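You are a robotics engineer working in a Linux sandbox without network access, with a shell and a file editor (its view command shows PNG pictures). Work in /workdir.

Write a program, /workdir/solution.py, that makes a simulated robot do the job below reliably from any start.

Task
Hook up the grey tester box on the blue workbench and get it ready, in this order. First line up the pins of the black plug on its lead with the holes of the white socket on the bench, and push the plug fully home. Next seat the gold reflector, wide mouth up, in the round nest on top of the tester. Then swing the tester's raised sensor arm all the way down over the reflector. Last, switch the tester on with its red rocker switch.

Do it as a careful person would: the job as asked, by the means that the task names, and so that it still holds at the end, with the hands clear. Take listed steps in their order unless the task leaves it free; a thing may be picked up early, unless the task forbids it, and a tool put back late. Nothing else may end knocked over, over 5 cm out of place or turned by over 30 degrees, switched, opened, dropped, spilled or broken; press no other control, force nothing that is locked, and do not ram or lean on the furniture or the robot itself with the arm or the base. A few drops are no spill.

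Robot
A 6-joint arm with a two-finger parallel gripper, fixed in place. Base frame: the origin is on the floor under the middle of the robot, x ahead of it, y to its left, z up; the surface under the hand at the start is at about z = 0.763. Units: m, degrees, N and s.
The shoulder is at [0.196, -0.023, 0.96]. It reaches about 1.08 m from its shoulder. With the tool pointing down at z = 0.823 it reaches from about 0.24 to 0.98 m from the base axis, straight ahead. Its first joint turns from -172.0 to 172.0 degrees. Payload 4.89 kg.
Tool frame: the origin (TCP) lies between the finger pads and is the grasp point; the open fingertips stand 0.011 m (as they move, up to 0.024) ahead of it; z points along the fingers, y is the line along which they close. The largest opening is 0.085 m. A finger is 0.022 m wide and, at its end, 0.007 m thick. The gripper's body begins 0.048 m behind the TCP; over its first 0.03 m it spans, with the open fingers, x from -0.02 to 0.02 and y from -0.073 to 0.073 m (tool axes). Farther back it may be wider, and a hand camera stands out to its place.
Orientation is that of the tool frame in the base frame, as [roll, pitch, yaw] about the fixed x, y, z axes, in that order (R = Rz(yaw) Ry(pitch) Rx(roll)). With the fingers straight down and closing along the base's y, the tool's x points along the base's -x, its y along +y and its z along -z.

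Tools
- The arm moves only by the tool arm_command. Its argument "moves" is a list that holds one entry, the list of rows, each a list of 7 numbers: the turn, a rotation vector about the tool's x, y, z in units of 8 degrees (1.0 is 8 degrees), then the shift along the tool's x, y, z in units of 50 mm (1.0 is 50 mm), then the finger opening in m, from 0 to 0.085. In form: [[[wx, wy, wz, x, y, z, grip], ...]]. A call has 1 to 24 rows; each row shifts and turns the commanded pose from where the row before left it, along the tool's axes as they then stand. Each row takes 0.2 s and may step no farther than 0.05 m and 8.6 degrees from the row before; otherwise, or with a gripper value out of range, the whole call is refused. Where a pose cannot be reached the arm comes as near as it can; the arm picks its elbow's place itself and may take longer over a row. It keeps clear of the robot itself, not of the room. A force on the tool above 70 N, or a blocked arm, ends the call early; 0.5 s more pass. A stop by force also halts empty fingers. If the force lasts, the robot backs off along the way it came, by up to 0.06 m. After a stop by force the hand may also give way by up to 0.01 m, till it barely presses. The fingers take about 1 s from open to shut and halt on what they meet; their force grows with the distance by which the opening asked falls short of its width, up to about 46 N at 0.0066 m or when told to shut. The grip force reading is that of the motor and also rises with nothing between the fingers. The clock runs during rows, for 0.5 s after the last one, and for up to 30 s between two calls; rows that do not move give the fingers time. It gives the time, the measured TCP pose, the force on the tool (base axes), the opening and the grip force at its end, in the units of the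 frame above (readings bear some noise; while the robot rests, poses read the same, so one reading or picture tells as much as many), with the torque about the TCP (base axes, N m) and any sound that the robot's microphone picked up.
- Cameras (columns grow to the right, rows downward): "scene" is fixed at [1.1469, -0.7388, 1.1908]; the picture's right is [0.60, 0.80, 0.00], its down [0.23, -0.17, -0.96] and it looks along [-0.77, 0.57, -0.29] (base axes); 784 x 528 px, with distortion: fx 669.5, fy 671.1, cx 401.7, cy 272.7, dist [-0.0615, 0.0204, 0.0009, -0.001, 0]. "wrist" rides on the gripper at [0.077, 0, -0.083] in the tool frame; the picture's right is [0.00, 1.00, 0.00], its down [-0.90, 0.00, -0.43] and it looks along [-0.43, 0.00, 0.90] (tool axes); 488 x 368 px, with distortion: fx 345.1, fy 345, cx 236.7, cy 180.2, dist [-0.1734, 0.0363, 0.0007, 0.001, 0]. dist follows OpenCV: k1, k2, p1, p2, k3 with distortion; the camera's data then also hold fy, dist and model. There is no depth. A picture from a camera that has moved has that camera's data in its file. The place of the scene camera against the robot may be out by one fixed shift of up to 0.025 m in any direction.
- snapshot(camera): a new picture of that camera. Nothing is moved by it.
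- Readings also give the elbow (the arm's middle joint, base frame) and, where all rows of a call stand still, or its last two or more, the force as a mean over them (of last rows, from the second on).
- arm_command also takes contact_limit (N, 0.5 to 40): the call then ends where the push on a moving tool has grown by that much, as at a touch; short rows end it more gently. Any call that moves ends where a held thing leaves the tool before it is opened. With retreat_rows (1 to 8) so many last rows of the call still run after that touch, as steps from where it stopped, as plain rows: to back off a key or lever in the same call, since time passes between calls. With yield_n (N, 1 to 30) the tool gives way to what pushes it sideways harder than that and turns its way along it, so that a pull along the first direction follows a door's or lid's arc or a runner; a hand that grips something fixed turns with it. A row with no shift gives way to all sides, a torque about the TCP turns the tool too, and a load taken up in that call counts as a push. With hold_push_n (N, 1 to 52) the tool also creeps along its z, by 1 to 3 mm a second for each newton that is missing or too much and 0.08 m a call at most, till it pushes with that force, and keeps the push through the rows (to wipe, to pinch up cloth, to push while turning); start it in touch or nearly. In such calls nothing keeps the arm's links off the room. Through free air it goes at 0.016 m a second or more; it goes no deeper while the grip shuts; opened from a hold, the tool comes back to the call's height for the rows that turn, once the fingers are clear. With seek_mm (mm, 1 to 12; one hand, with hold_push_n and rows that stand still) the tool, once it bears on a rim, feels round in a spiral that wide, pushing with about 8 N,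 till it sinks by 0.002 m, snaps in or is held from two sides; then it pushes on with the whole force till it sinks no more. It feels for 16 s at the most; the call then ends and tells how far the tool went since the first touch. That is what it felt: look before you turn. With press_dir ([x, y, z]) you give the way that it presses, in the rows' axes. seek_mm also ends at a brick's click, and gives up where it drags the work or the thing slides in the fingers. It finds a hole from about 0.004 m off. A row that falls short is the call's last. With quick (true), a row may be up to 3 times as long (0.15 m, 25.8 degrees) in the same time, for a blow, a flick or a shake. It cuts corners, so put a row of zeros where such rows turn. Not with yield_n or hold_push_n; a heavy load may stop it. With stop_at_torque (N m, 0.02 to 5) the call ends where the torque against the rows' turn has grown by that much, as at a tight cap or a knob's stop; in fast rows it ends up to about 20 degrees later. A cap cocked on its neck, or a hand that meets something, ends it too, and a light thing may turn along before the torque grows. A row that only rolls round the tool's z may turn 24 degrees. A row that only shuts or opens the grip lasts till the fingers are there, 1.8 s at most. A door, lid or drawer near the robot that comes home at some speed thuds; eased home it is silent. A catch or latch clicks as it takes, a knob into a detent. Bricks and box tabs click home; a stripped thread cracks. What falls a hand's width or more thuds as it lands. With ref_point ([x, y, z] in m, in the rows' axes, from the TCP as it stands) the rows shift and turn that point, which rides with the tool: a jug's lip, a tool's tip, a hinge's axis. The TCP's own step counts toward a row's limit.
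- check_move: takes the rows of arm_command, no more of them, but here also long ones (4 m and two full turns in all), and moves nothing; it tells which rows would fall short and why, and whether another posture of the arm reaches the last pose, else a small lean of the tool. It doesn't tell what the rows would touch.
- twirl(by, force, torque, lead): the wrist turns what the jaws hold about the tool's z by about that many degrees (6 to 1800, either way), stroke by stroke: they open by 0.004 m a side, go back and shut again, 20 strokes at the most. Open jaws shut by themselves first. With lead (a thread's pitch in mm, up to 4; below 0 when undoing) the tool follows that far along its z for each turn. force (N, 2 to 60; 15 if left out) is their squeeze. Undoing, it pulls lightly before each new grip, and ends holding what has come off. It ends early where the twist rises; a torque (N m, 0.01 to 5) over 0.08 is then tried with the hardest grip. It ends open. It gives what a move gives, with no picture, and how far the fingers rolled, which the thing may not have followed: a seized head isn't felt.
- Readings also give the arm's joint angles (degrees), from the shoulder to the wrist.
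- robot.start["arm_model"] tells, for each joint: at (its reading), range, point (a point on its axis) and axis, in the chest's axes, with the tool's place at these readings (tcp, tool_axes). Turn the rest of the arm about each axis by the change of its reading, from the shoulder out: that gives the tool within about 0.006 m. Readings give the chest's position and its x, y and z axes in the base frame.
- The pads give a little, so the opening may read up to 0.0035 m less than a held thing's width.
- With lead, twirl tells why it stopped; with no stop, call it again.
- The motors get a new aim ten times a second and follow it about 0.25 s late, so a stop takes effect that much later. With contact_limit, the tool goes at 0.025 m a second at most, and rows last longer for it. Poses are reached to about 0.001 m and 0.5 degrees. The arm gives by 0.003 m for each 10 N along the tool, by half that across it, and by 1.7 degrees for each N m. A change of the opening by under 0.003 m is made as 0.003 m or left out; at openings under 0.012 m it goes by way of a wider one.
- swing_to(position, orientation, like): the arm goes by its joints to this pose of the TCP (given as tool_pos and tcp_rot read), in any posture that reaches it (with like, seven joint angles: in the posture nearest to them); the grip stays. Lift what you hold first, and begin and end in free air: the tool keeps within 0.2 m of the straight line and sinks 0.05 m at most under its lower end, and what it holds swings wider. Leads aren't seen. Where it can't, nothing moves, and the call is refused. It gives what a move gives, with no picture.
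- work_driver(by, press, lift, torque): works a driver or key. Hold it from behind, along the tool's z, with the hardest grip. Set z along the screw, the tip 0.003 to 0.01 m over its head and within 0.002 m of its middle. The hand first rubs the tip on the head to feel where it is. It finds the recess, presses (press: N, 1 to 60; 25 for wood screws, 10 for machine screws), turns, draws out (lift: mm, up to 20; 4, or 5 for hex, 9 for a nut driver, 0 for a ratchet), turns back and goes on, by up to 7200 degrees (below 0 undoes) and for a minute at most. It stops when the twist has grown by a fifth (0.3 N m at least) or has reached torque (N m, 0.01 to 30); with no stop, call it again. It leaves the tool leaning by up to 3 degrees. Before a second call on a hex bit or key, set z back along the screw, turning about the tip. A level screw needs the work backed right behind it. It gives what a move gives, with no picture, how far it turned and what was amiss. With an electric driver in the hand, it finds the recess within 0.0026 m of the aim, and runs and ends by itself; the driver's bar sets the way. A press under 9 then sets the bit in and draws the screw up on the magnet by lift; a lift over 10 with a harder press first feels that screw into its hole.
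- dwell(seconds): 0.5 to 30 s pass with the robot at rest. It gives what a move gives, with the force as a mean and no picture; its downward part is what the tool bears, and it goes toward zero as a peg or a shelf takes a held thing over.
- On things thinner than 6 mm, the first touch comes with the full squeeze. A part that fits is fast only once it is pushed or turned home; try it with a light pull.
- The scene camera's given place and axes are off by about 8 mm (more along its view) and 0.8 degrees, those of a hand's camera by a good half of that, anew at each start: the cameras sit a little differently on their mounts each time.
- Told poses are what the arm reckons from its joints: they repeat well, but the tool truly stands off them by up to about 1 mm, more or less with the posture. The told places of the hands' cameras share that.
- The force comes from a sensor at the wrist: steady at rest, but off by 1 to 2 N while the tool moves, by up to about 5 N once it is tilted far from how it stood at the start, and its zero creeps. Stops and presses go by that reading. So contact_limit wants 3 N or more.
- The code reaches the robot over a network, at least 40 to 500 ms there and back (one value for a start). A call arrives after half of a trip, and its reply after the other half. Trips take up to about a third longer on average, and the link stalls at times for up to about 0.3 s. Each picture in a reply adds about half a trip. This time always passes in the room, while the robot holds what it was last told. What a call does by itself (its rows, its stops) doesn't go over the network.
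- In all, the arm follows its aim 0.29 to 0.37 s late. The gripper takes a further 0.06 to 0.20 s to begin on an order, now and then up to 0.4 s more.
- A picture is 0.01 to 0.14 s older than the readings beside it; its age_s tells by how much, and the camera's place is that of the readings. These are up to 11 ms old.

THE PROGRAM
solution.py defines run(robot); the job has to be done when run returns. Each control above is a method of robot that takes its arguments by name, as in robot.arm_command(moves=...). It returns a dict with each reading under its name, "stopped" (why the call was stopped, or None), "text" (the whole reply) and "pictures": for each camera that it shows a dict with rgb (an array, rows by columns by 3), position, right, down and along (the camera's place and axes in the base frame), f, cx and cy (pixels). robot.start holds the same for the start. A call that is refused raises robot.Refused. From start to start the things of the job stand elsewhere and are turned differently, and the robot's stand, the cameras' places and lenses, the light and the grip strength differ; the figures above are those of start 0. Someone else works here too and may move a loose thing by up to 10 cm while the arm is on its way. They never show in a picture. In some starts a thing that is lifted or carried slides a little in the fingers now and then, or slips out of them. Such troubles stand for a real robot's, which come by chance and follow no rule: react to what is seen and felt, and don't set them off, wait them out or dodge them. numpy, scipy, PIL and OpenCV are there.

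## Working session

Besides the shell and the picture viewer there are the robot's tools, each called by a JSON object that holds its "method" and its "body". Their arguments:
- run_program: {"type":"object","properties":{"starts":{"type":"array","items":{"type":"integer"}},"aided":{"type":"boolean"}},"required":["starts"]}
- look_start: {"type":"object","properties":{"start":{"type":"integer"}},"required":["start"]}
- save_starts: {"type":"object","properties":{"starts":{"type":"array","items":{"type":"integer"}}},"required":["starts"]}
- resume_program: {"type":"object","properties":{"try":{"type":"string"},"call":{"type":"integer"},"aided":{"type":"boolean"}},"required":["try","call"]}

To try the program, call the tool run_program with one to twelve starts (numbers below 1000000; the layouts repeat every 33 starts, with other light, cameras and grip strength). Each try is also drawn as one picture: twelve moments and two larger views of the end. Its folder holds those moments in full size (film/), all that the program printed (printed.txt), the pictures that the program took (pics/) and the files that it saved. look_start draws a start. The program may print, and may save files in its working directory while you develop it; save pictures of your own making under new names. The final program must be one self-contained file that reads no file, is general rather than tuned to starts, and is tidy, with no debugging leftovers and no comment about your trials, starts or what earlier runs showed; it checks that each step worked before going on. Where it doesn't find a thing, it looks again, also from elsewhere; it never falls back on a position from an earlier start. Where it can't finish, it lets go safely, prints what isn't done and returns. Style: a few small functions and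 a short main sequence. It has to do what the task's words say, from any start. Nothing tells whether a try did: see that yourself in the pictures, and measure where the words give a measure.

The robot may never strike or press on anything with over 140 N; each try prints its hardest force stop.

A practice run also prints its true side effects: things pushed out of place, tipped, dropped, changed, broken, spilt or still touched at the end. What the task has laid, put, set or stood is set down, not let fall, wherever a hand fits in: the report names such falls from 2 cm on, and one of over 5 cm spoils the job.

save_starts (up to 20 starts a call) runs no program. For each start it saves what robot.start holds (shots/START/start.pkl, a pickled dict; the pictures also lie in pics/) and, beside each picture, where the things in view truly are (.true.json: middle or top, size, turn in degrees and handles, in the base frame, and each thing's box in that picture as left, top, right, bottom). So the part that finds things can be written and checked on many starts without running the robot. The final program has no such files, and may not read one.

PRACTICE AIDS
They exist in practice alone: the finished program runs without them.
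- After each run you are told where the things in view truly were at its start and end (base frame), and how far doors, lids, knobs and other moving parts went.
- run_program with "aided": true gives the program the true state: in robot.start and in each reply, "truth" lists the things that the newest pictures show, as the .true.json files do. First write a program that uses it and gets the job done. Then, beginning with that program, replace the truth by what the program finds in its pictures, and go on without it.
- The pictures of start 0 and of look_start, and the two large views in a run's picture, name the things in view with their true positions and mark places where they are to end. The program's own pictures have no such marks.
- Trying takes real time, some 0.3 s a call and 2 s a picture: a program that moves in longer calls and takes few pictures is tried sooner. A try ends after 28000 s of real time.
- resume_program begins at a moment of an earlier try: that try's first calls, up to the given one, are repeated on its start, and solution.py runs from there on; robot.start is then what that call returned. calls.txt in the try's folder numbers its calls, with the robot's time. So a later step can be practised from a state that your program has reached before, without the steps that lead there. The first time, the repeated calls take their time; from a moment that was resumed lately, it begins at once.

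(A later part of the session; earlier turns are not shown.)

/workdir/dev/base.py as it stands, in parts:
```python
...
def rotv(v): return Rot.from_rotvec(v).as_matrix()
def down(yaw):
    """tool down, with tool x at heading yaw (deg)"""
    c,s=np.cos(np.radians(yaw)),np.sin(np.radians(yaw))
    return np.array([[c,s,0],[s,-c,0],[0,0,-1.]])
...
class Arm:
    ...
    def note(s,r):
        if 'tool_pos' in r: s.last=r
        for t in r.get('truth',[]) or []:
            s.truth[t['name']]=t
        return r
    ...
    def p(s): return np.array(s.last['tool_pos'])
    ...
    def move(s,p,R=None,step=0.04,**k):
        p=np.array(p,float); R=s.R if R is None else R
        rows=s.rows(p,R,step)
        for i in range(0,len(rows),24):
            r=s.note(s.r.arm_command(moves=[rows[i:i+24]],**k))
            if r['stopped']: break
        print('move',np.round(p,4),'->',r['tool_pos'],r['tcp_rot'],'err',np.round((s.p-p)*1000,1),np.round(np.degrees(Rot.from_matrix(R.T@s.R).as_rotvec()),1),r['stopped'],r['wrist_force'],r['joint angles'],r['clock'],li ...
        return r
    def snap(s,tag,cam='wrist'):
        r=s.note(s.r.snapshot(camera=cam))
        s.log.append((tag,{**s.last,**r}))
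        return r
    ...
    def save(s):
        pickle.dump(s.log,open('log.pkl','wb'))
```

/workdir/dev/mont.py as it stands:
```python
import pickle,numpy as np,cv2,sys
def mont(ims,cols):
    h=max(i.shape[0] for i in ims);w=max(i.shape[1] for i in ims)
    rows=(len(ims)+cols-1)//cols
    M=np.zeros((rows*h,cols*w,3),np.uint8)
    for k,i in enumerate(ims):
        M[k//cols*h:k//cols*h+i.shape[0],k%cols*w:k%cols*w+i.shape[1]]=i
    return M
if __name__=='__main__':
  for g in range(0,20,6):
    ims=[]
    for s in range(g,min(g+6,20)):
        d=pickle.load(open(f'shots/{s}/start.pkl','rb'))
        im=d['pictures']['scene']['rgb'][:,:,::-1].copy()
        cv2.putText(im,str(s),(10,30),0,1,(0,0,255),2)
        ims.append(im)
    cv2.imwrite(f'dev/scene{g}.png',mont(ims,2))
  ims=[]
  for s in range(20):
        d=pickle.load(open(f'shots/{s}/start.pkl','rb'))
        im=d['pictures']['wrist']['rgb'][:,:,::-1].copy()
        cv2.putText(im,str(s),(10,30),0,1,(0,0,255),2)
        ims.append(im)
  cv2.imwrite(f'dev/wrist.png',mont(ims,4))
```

```bash
cd /workdir; ls runs/004_start0 runs/004_start0/pics; head -40 runs/004_start0/printed.txt; cat runs/004_start0/calls.txt | head -8 | cut -c1-300; python3 - <<'E'
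import pickle,cv2,sys
sys.path.insert(0,'dev')
from mont import mont
L=pickle.load(open('runs/004_start0/log.pkl','rb'))
ims=[]
for k,(t,r) in enumerate(L):
    im=cv2.resize(r['pictures']['wrist']['rgb'][:,:,::-1],None,fx=2,fy=2,interpolation=cv2.INTER_CUBIC)
    cv2.putText(im,f'{k} {t}',(10,30),0,1,(0,0,255),2); ims.append(im)
for g in range(0,len(ims),4): cv2.imwrite(f'dev/m{g//4}.png',mont(ims[g:g+4],2))
E
```

```text
runs/004_start0:
calls.txt
film
film.png
log.pkl
pics
printed.txt
solution.py

runs/004_start0/pics:
000_scene.json
000_scene.png
000_wrist.json
000_wrist.png
002_wrist.json
002_wrist.png
005_wrist.json
005_wrist.png
007_wrist.json
007_wrist.png
010_wrist.json
010_wrist.png
012_wrist.json
012_wrist.png
014_wrist.json
014_wrist.png
017_wrist.json
017_wrist.png
019_wrist.json
019_wrist.png
021_wrist.json
021_wrist.png
024_wrist.json
024_wrist.png
026_wrist.json
026_wrist.png
029_wrist.json
029_wrist.png
031_wrist.json
031_wrist.png
033_wrist.json
033_wrist.png
036_wrist.json
036_wrist.png
038_wrist.json
038_wrist.png
040_wrist.json
040_wrist.png
move [ 0.516  -0.304   1.2146] -> [0.5153, -0.3032, 1.2145] [179.9, -0.1, 180.0] err [-0.7  0.8 -0.2] [-0.1  0.1  0. ] None [-1.3, -0.6, 0.1] [-47.8, 6.2, 0.0, 72.9, 79.0, 90.1, -47.8] 3.2 []
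taken
dict_keys(['stopped', 'text', 'taken', 'truth', 'pictures'])
clock: 3.2
tool_pos: [0.5153, -0.3032, 1.2145]
tcp_rot: [179.9, -0.1, 180.0]
wrist_force: [-1.3, -0.6, 0.1]
ft_torque: [0.1, -0.2, 0.0]
grip_width: 0.0851
grip_force: 0.1
joint angles: [-47.8, 6.2, 0.0, 72.9, 79.0, 90.1, -47.8]
elbow: [0.0961, -0.029, 1.382]
joints allow a turn about the tool's z of: [220.0, -120.0]
chest position: [0.0001, -0.0, 0.96]
chest axes: [[1.0, 0.0001, 0.0], [-0.0001, 1.0, 0.0], [0.0, 0.0, 1.0]]
move [ 0.617  -0.447   1.0303] -> [0.6176, -0.4476, 1.0299] [-179.9, -25.0, 179.8] err [ 0.6 -0.6 -0.4] [0.  0.  0.2] None [-0.6, 0.3, 1.9] [-43.8, 44.8, 0.0, 42.3, 68.5, 107.0, -40.9] 5.5 []
move [ 0.7353 -0.182   0.9793] -> [0.7342, -0.1823, 0.9799] [-179.8, -24.9, 179.8] err [-1.1 -0.3  0.6] [ 0.1 -0.1  0.2] None [-1.3, -0.8, 1.4] [-22.9, 45.3, 0.0, 47.6, 69.8, 99.5, -20.8] 8.8 []
move [ 0.7026 -0.182   0.8665] -> [0.703, -0.1811, 0.867] [179.9, 0.2, -179.9] err [0.4 0.9 0.5] [-0.1 -0.2 -0.1] None [-0.6, -0.4, -0.4] [-27.4, 31.8, 0.0, 91.0, 123.0, 89.8, -27.5] 11.4 []
move [ 0.7028 -0.1817  0.8665] -> [0.7028, -0.182, 0.8663] [179.9, -0.1, 120.3] err [ 0.  -0.3 -0.2] [-0.1  0.1 -0.3] None [0.0, -0.9, -0.4] [-27.4, 32.0, 0.0, 90.8, 122.7, 89.8, 32.3] 13.8 []
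move [ 0.7032 -0.1817  0.8665] -> [0.7028, -0.182, 0.8663] [180.0, -0.1, 59.9] err [-0.4 -0.3 -0.2] [-0.   0.1  0.1] None [0.1, 0.1, 0.3] [-27.4, 32.0, 0.0, 90.8, 122.8, 89.9, 92.7] 16.2 []
move [ 0.7026 -0.182   0.8665] -> [0.703, -0.1817, 0.8663] [-180.0, -0.3, -179.8] err [ 0.4  0.3 -0.2] [ 0.   0.3 -0.2] None [-0.3, -0.5, -0.2] [-27.3, 32.1, 0.0, 90.6, 122.4, 90.2, -27.5] 20.3 []
move [ 0.7028 -0.1823  0.8665] -> [0.7026, -0.1821, 0.8664] [179.9, -0.2, -120.2] err [-0.2  0.2 -0.1] [-0.1  0.2  0.2] None [-0.4, -0.7, -0.1] [-27.3, 32.0, 0.0, 90.7, 122.7, 90.2, -87.1] 22.7 []
move [ 0.694  -0.182   0.8846] -> [0.6946, -0.1825, 0.884] [180.0, 0.2, 180.0] err [ 0.6 -0.5 -0.6] [-0.  -0.2 -0. ] None [0.3, 0.0, -1.5] [-27.8, 29.7, 0.0, 91.5, 121.4, 89.9, -27.8] 25.2 []
move [ 0.6464 -0.182   0.867 ] -> [0.6458, -0.182, 0.8673] [-179.9, 29.8, 180.0] err [-0.6  0.   0.3] [ 0.1  0.2 -0. ] None [0.9, -0.1, -2.1] [-36.9, 22.2, 0.0, 121.9, 168.9, 72.7, -33.1] 26.8 []
move [ 0.754  -0.121   0.9819] -> [0.7536, -0.121, 0.9829] [-179.9, 0.0, -179.7] err [-0.4  0.   1. ] [ 0.1 -0.  -0.3] None [-0.9, 0.2, -1.5] [-20.8, 30.0, 0.0, 75.2, 105.3, 90.1, -21.2] 28.7 []
move [ 0.8391 -0.121   0.8863] -> [0.8394, -0.1209, 0.8862] [179.7, -24.7, -179.9] err [ 0.3  0.1 -0.1] [-0.3 -0.3 -0.1] None [-1.3, -0.7, 1.6] [-16.5, 68.9, 0.0, 16.1, 61.2, 96.6, -15.2] 30.3 []
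move [ 0.8057 -0.1207  0.8735] -> [0.8058, -0.1207, 0.8733] [180.0, -0.2, 136.8] err [ 0.1  0.  -0.2] [-0.   0.2  0.2] None [0.1, -0.7, 0.0] [-19.4, 42.3, 0.0, 71.6, 113.7, 89.9, 23.8] 32.6 []
move [ 0.711  -0.121   1.0722] -> [0.7109, -0.1205, 1.0723] [-179.9, 0.0, -179.8] err [-0.1  0.5  0.1] [ 0.1 -0.  -0.2] None [-0.8, -0.2, -0.6] [-22.1, 21.9, 0.0, 74.0, 95.9, 90.1, -22.3] 34.6 []
move [ 0.109  -0.296   1.0642] -> [0.1088, -0.2939, 1.0633] [-180.0, 0.2, -180.0] err [-0.2  2.1 -0.9] [ 0.  -0.2 -0. ] None [0.4, -0.3, -1.0] [-107.5, -32.1, 0.0, 124.2, 92.0, 89.8, -107.5] 38.7 []
move [ 0.1995 -0.2882  0.8836] -> [0.1993, -0.2891, 0.884] [-179.8, -0.1, 119.9] err [-0.2 -0.9  0.4] [0.2 0.1 0.1] None [-0.1, -0.4, 0.0] [-88.8, -15.8, 0.0, 144.0, 128.2, 90.2, -28.7] 41.1 []
move [ 0.1653 -0.2289  0.9097] -> [0.1678, -0.2328, 0.9077] [-179.9, 19.0, 120.0] err [ 2.5 -3.9 -2. ] [ 0.1  1.  -0. ] None [1.5, -1.0, -1.2] [-116.2, -60.4, 0.0, 158.1, 108.6, 74.3, -54.7] 42.5 []
1 3.2 s arm_command
2 3.3 s snapshot
3 5.5 s arm_command
4 5.6 s snapshot
5 8.8 s arm_command
6 8.9 s snapshot
7 11.4 s arm_command
8 11.4 s snapshot
```

View /workdir/dev/m0.png

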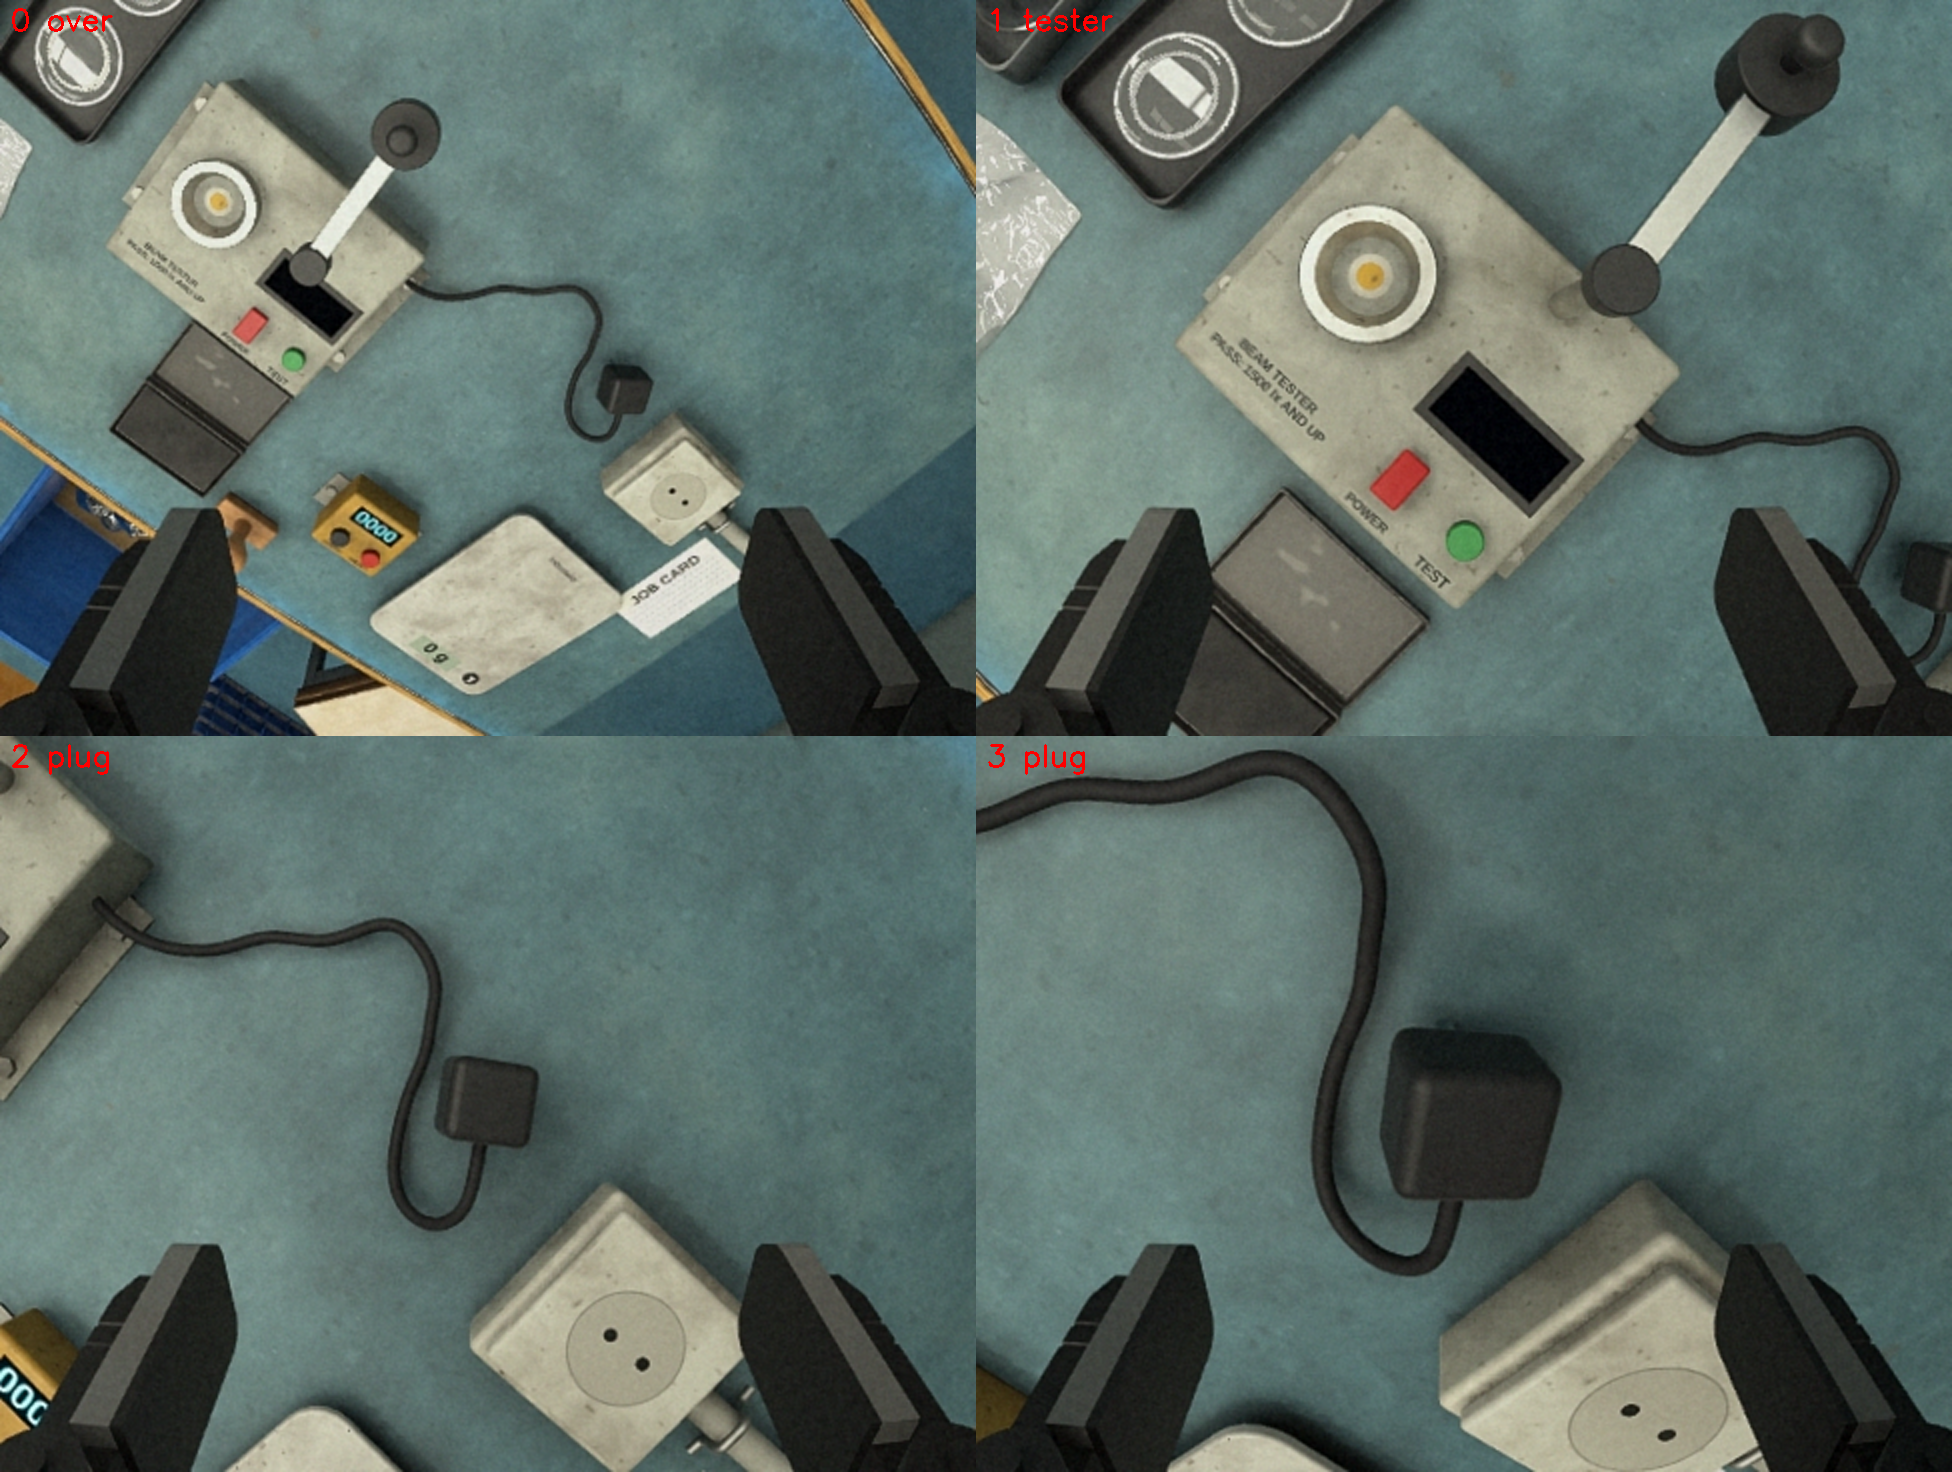

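View /workdir/dev/m1.png

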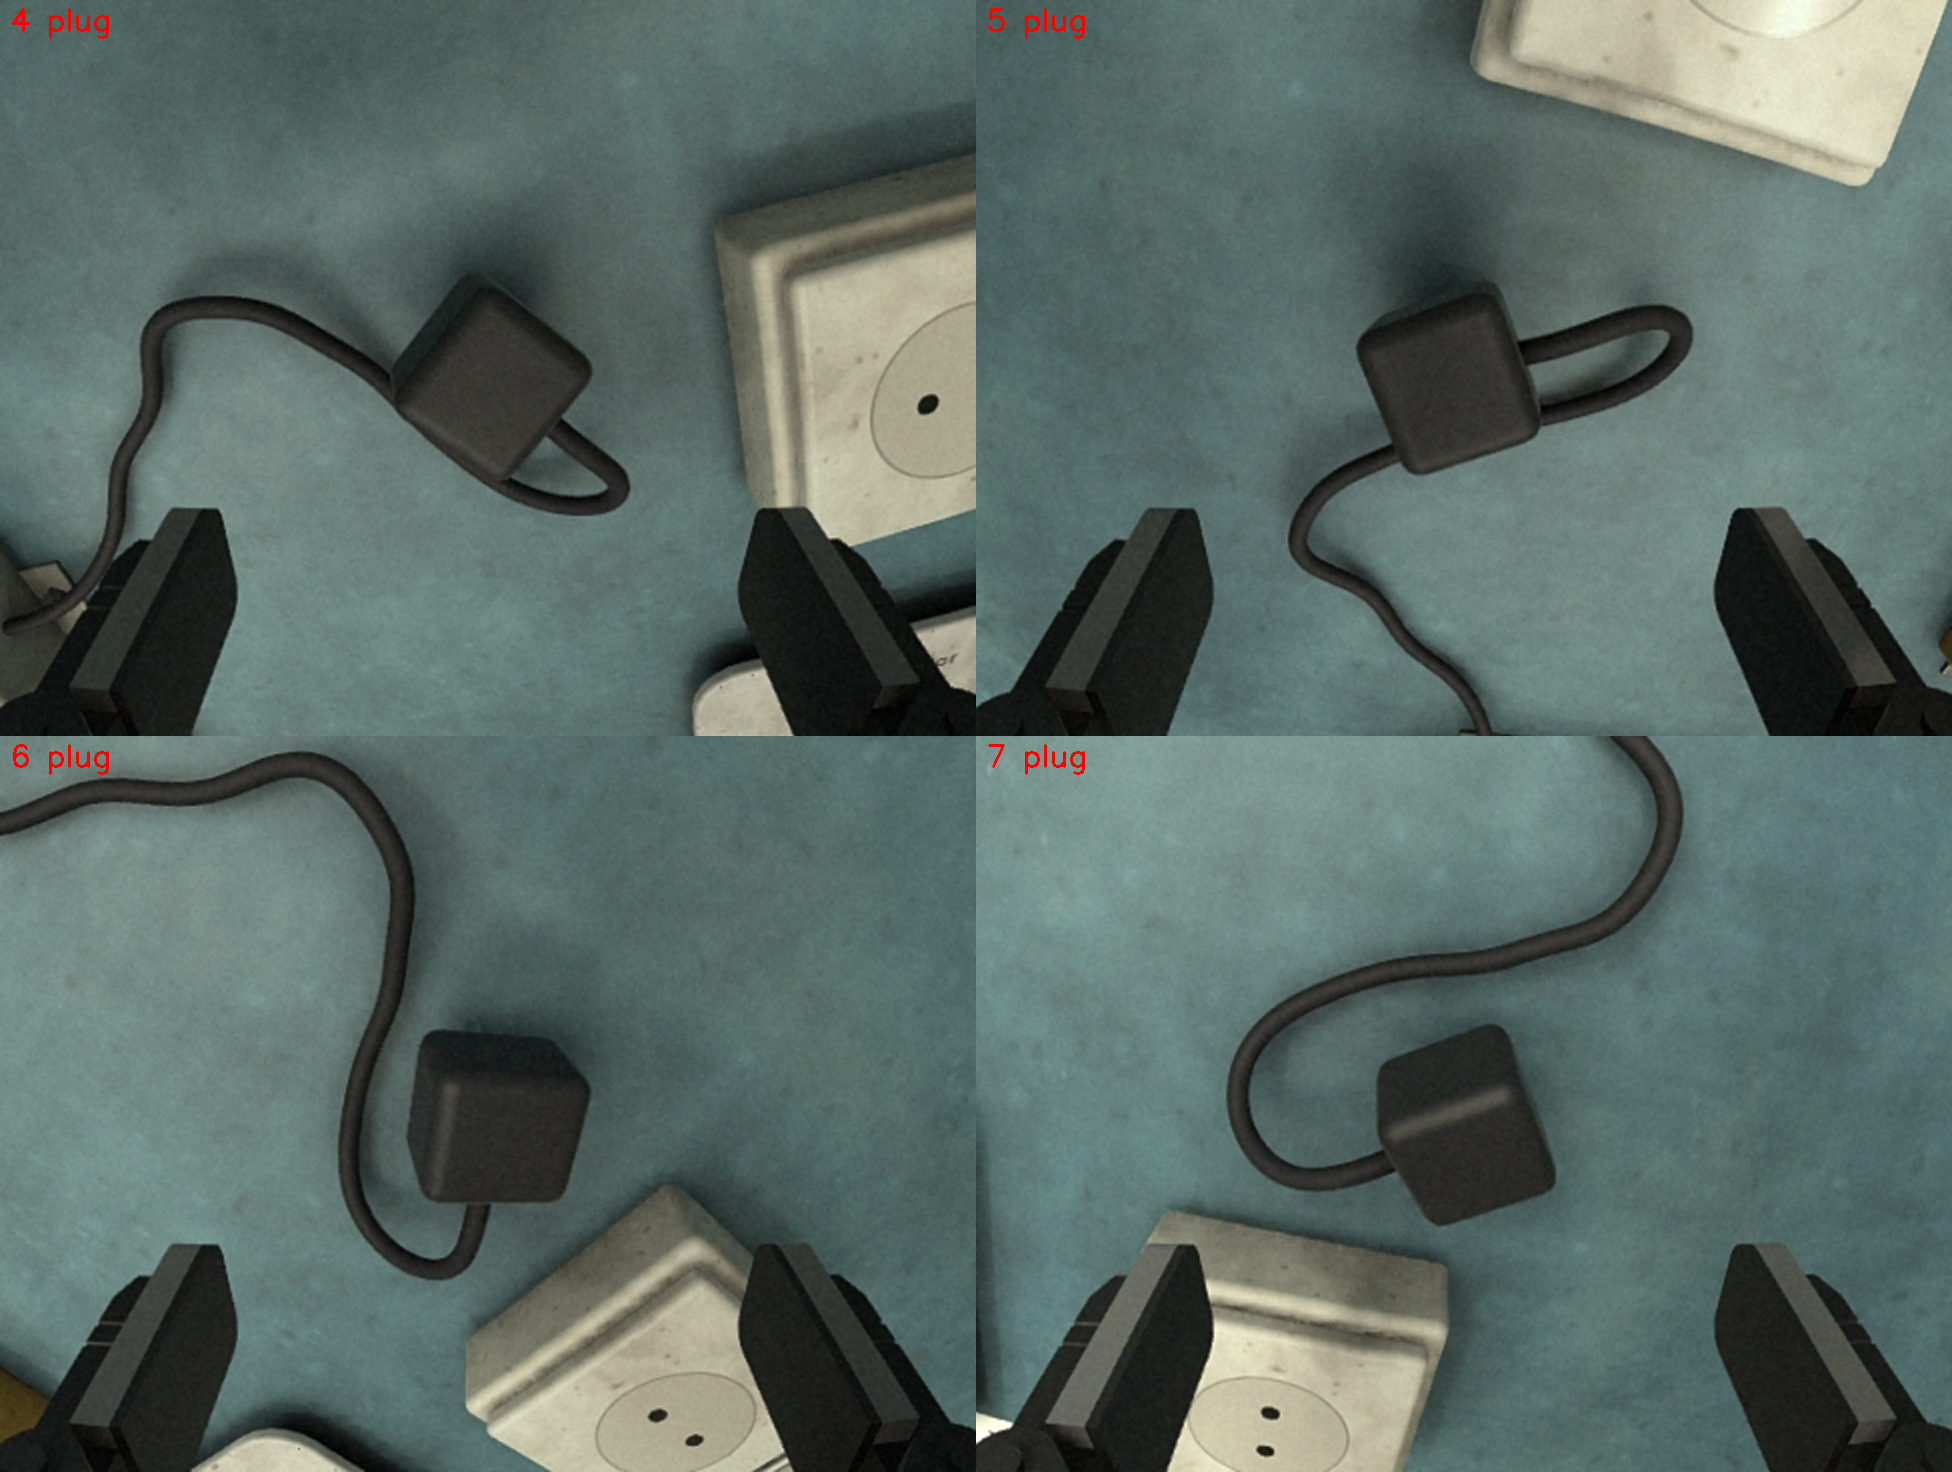

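View /workdir/dev/m2.png

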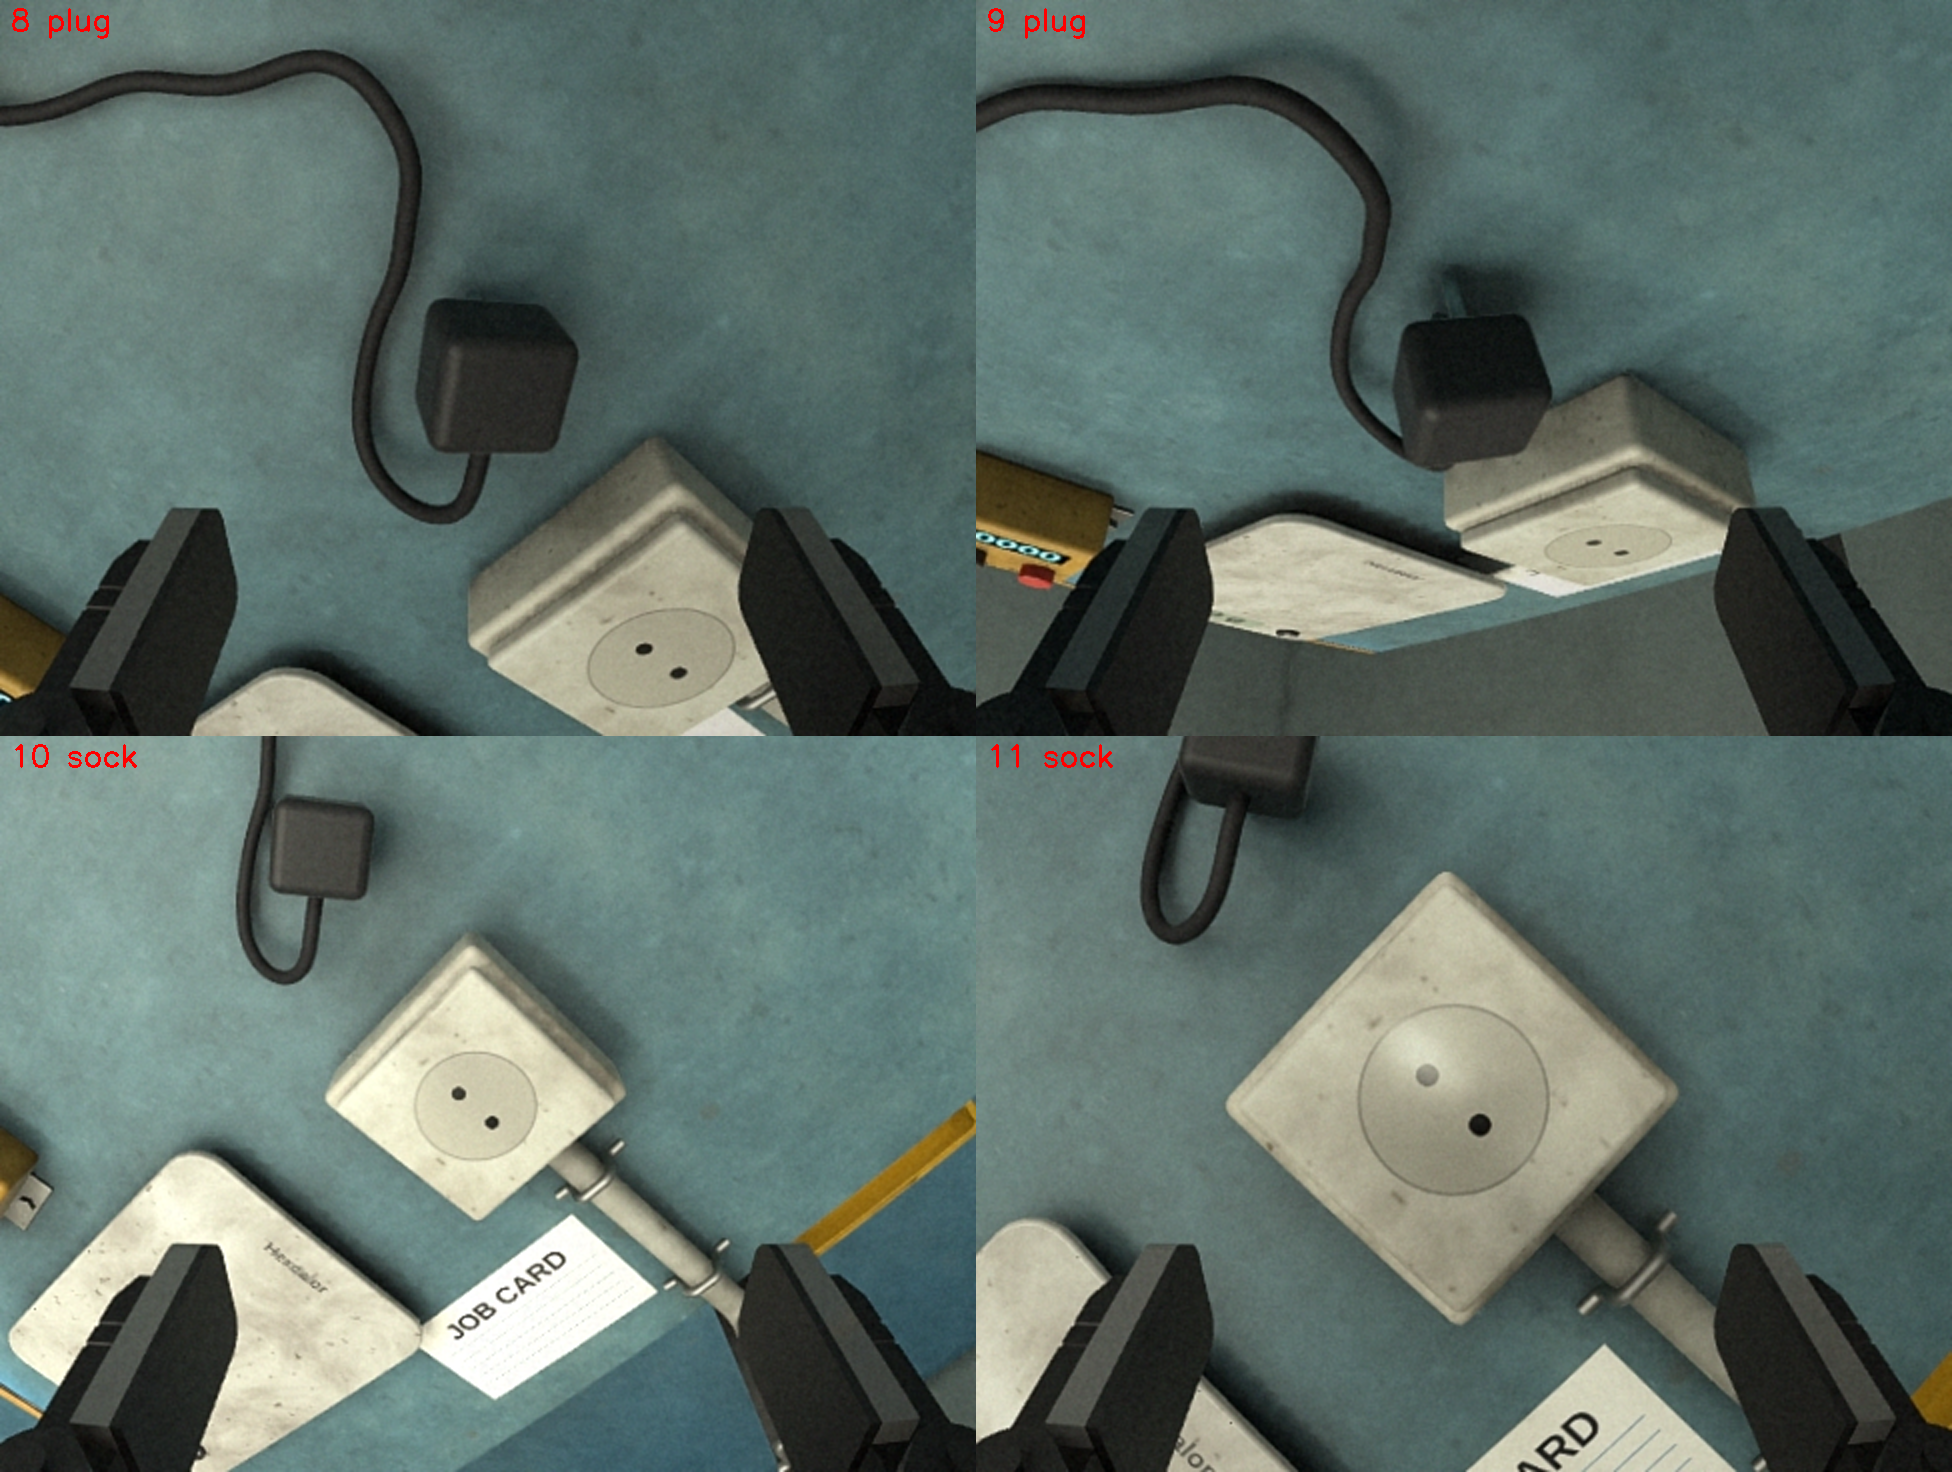

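View /workdir/dev/m3.png

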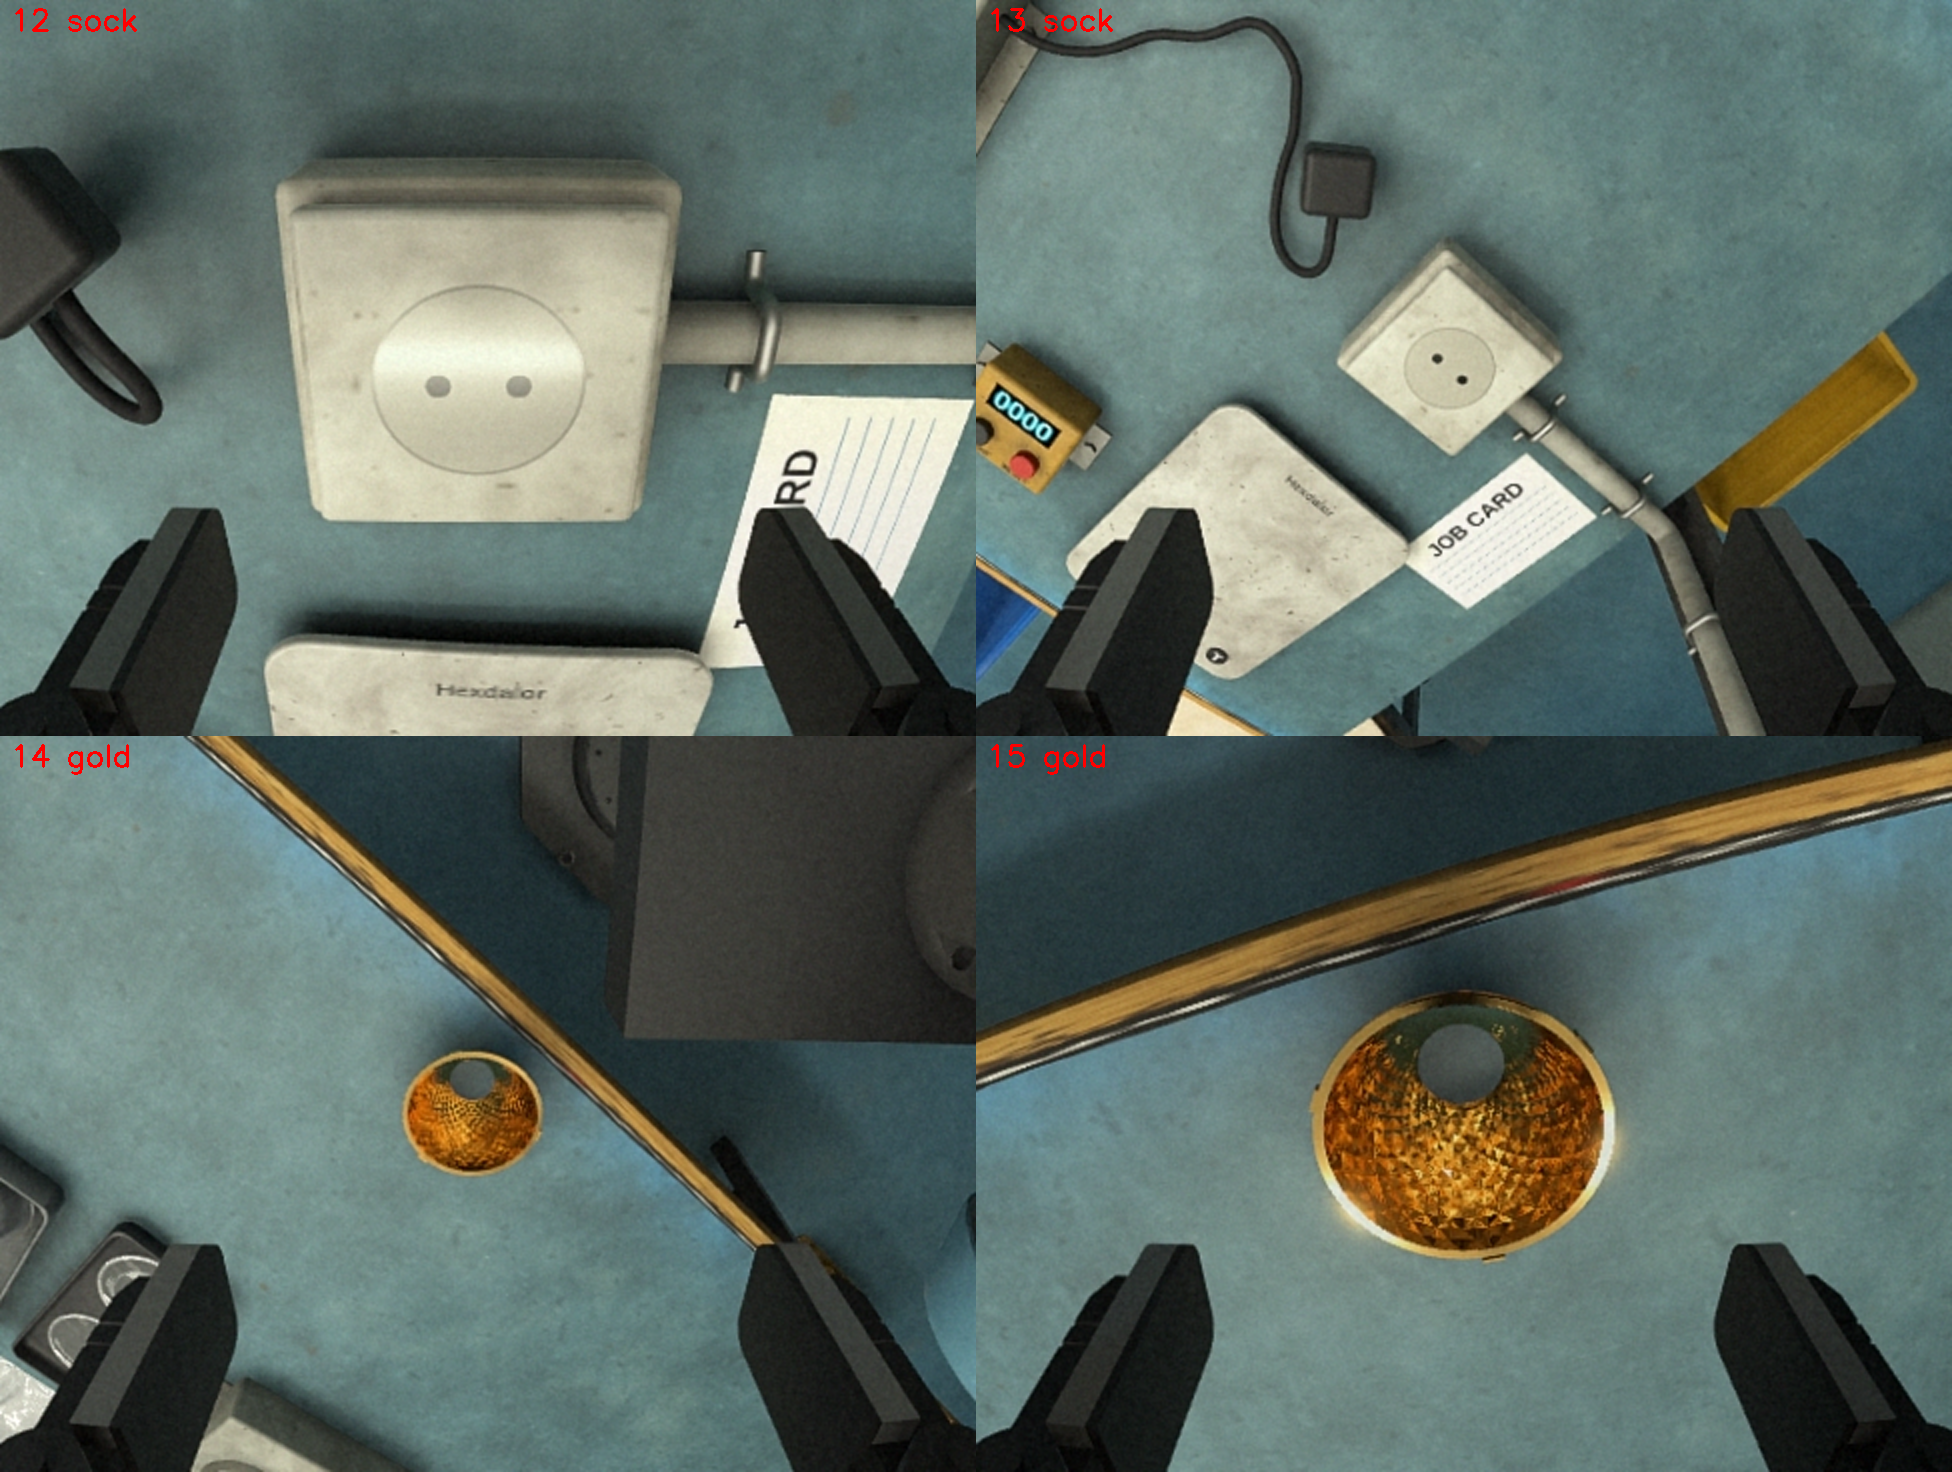

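```bash
cd /workdir; cat >> dev/base.py <<'E'
    def cmd(s,rows,tag='',**k):
        r=s.note(s.r.arm_command(moves=[[[float(x) for x in q] for q in rows]],**k))
        print('--',tag,k,'\n   ',' | '.join(l for l in r['text'].split('\n') if not l.startswith(('chest','elbow','joints allow'))))
        return r
    def setgrip(s,g):
        s.grip=g; return s.cmd([[0,0,0,0,0,0,g]],'grip')
    def push(s,d,n,**k):
        return s.cmd([[0,0,0,0,0,d/n/0.05,s.grip]]*n,'push',**k)
E
cat dev/base.py > solution.py; cat >> solution.py <<'E'
def run(robot):
    a=Arm(robot); T=dict(a.truth)
    Z=np.array([0,0,1.])
    nest=np.array(T['tester nest']['top']); plug=np.array(T['tester plug']['centre']); sock=np.array(T['socket']['centre'])+Z*0.011
    py=T['tester plug']['yaw']; sy=T['socket']['yaw']
    top=plug+Z*0.0245
    a.move(top+Z*0.25); a.move(top+Z*0.06,down(py)); a.snap('pre')
    a.setgrip(0.06)
    a.move(top-Z*0.003,down(py)); a.snap('at')
    a.setgrip(0.0); a.snap('held')
    a.move(a.p+Z*0.06); a.snap('lift'); a.snap('lift','scene')
    a.move(sock+Z*0.066,down(sy),step=0.02); a.snap('above')
    a.move(sock+Z*0.050,down(sy)); a.snap('above'); a.snap('above','scene')
    a.push(0.012,6,contact_limit=5); a.snap('touch')
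    a.cmd([[0,0,0,0,0,0,0]]*4,'seek',hold_push_n=40,seek_mm=5); a.snap('in'); a.snap('in','scene')
    print(a.truth['tester plug'])
    a.setgrip(0.06); a.move(a.p+Z*0.05); a.setgrip(0.0); a.snap('rel'); print(a.truth['tester plug'])
    a.push(0.04,10,contact_limit=5)
    a.cmd([[0,0,0,0,0,0,0]]*8,'press',hold_push_n=50)
    a.move(a.p+Z*0.1); a.setgrip(0.085); a.snap('done'); print(a.truth['tester plug'])
    a.move(a.p+Z*0.12,down(180))
    g=np.array(T['gold reflector']['centre'])+Z*0.0235
    a.move([*g[:2],1.05]); a.move(g+Z*0.06); a.snap('gold')
    a.move(g); a.snap('gold')
    a.setgrip(0.068); a.snap('gold')
    a.move(g+Z*0.08); a.snap('gold'); print(a.truth['gold reflector'])
    a.move(nest+Z*0.08,down(sy+135),step=0.02); a.snap('gold'); print(a.truth['gold reflector'])
    a.push(0.06,15,contact_limit=4); a.snap('gold'); print(a.truth['gold reflector'])
    a.setgrip(0.085); a.move(a.p+Z*0.15); a.snap('gold'); print(a.truth['gold reflector']); a.snap('gold','scene')
    h=np.array(T['sensor arm']['handles'][0]); pv=np.array(T['sensor arm']['pivot'])
    a.move(h+Z*0.08,down(sy+95)); a.snap('knob'); a.setgrip(0.04)
    a.move(h+Z*0.016); a.snap('knob'); a.setgrip(0); a.snap('knob'); a.snap('knob','scene')
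    for k in range(13):
        Q=rotv(Z*np.radians(10*(k+1) if k<12 else 124))
        a.move(pv+Q@(h+Z*0.016-pv),Q@down(sy+95),contact_limit=30); print(a.last['text'].split('\n')[0:6])
    a.snap('swung'); print(a.truth['sensor arm'])
    a.setgrip(0.04); a.move(a.p+Z*0.06); a.snap('swung'); print(a.truth['sensor arm'])
    sw=np.array(T['power switch']['centre']); ey=np.array([-np.sin(np.radians(sy)),np.cos(np.radians(sy)),0])
    a.move([*(sw-ey*0.011)[:2],a.p[2]],down(sy+180)); a.move(sw-ey*0.011+Z*0.08); a.snap('sw'); a.setgrip(0)
    a.move(sw-ey*0.011+Z*0.04); a.snap('sw')
    for lim in (4,4,4,4):
        a.push(0.016,8,contact_limit=lim); a.snap('sw'); print(a.truth['power switch'])
    a.move(a.p+Z*0.2); a.setgrip(0.085); a.snap('end'); a.snap('end','scene')
    a.save()
E
```

```text
(no output)
```

{"method": "run_program", "body": {"starts": [17], "aided": true}}

```text
start 17: the program ran to its end; ended at 119 s after 91 calls; force stops 1, the hardest at 70 N; side effects: gold was dropped, not set down; picture: runs/005_start17/film.png
truly, at the start (base frame, m): tester plug middle [0.747, -0.173, 0.776], turned 68.0 degrees; socket middle [0.866, -0.066, 0.782], turned 49.0 degrees; gold reflector middle [0.535, -0.18, 0.775], turned 42.0 degrees; tester nest top [0.619, -0.441, 0.796], turned 49.0 degrees; sensor arm middle [0.573, -0.309, 0.904], turned to 120.0 degrees (shut 0.0, open 120.0); power switch middle [0.713, -0.424, 0.802], turned to -12.0 degrees (shut -12.0, open 12.0); frosted lens middle [0.452, -0.499, 0.757], turned 49.0 degrees; black lens tray middle [0.483, -0.529, 0.76], turned 46.0 degrees; reflector middle [0.371, -0.605, 0.779], turned -139.0 degrees; frosted lens middle [0.516, -0.56, 0.757], turned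 49.0 degrees; reflector middle [0.435, -0.666, 0.779], turned -176.0 degrees; reflector middle [0.313, -0.676, 0.779], turned -115.0 degrees; grey work tray middle [0.35, -0.704, 0.766], turned 51.0 degrees; reflector middle [0.384, -0.729, 0.779], turned 78.0 degrees; test button middle [0.741, -0.392, 0.801], slid to -0.0 (shut 0.0, open 0.003); tester lead middle [0.667, -0.228, 0.763]
truly, at the end (base frame, m): tester plug middle [0.866, -0.066, 0.799], turned 49.0 degrees; socket middle [0.866, -0.066, 0.782], turned 49.0 degrees; gold reflector middle [0.554, -0.228, 0.775], turned 42.0 degrees; tester nest top [0.619, -0.441, 0.796], turned 49.0 degrees; sensor arm middle [0.621, -0.42, 0.904], turned to -0.0 degrees (shut 0.0, open 120.0); power switch middle [0.713, -0.424, 0.802], turned to -12.0 degrees (shut -12.0, open 12.0); test button middle [0.741, -0.392, 0.801], slid to -0.0 (shut 0.0, open 0.003); ink pad middle [0.818, -0.495, 0.759], turned 49.0 degrees; count button middle [0.925, -0.367, 0.791], slid to -0.0 (shut 0.0, open 0.003); rubber stamp middle [0.936, -0.465, 0.79], turned 49.0 degrees; reset button middle [0.949, -0.34, 0.791], slid to -0.0 (shut 0.0, open 0.003); tester lead middle [0.747, -0.175, 0.773]; frosted lens middle [0.516, -0.56, 0.757], turned 49.0 degrees; black lens tray middle [0.483, -0.529, 0.76], turned 46.0 degrees; frosted lens middle [0.452, -0.499, 0.757], turned 49.0 degrees; bagged clear lens middle [0.631, -0.73, 0.766], turned 134.0 degrees
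truly, parts that move: sensor arm turns from 0 (shut) to 120 (open) degrees: 120 at the start, -0 to 120 on the way, -0 at the end; power switch turns from -12 (shut) to 12 (open) degrees: -12 at the start, -12 to -11.9 on the way, -12 at the end; test button slides from 0 (shut) to 3 (open) mm: -0 at the start, -0 to -0 on the way, -0 at the end; reset button slides from 0 (shut) to 3 (open) mm: -0 at the start, -0 to -0 on the way, -0 at the end; count button slides from 0 (shut) to 3 (open) mm: -0 at the start, -0 to -0 on the way, -0 at the end; bench scale tare button slides from 0 (shut) to 2 (open) mm: -0 at the start, -0 to -0 on the way, -0 at the end
0, 'shut_open': [-12.0, 12.0]}
-- push {'contact_limit': 4} 
    clock: 111.2 | tool_pos: [0.7216, -0.4321, 0.8325] | tcp_rot: [180.0, 0.1, -130.8] | wrist_force: [1.1, -1.2, -0.1] | ft_torque: [0.07, 0.12, 0.02] | grip_width: 0.0 | grip_force: 45.3 | joint angles: [-42.9, 49.3, 0.0, 65.3, 114.6, 89.9, -92.1] | stops so far: 1, the hardest at 70 N | stopped in row 3: the force on the tool changed by as much as was asked; the commanded pose now lies on the row's line, as far along as the tool got
{'name': 'power switch', 'centre': [0.713, -0.424, 0.802], 'moves': 'turns', 'axis': [0.66, 0.75, 0.0], 'pivot': [0.713, -0.424, 0.798], 'now': -11.9, 'shut_open': [-12.0, 12.0]}
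-- push {'contact_limit': 4} 
    clock: 112.7 | tool_pos: [0.7216, -0.4321, 0.8325] | tcp_rot: [-180.0, 0.1, -130.9] | wrist_force: [1.2, -1.3, 0.2] | ft_torque: [0.08, 0.14, -0.01] | grip_width: 0.0 | grip_force: 47.2 | joint angles: [-42.9, 49.3, 0.0, 65.3, 114.6, 89.9, -92.1] | stops so far: 1, the hardest at 70 N | stopped in row 3: the force on the tool changed by as much as was asked; the commanded pose now lies on the row's line, as far along as the tool got
{'name': 'power switch', 'centre': [0.713, -0.424, 0.802], 'moves': 'turns', 'axis': [0.66, 0.75, 0.0], 'pivot': [0.713, -0.424, 0.798], 'now': -11.9, 'shut_open': [-12.0, 12.0]}
-- push {'contact_limit': 4} 
    clock: 114.2 | tool_pos: [0.7215, -0.432, 0.8325] | tcp_rot: [-179.7, 0.1, -130.9] | wrist_force: [1.0, -0.9, 0.1] | ft_torque: [0.02, 0.08, 0.01] | grip_width: 0.0 | grip_force: 46.4 | joint angles: [-42.9, 49.1, 0.0, 65.6, 115.0, 89.9, -92.0] | stops so far: 1, the hardest at 70 N | stopped in row 3: the force on the tool changed by as much as was asked; the commanded pose now lies on the row's line, as far along as the tool got
{'name': 'power switch', 'centre': [0.713, -0.424, 0.802], 'moves': 'turns', 'axis': [0.66, 0.75, 0.0], 'pivot': [0.713, -0.424, 0.798], 'now': -12.0, 'shut_open': [-12.0, 12.0]}
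move [ 0.7215 -0.432   1.0325] -> [0.7218, -0.4315, 1.032] [-179.7, 0.1, -130.9] err [ 0.3  0.5 -0.5] [0. 0. 0.] None [0.0, 0.0, 0.3] [-42.9, 42.1, 0.0, 48.1, 90.5, 89.9, -92.0] 116.3 []
-- grip {} 
    clock: 118.6 | tool_pos: [0.7219, -0.4316, 1.032] | tcp_rot: [-179.8, 0.1, -130.9] | wrist_force: [-0.1, 0.1, 0.1] | mean force: [0.02, 0.01, 0.23] | ft_torque: [-0.04, 0.0, -0.01] | grip_width: 0.0848 | grip_force: 0.1 | joint angles: [-42.9, 42.2, 0.0, 48.0, 90.4, 89.9, -92.0] | stops so far: 1, the hardest at 70 N
```

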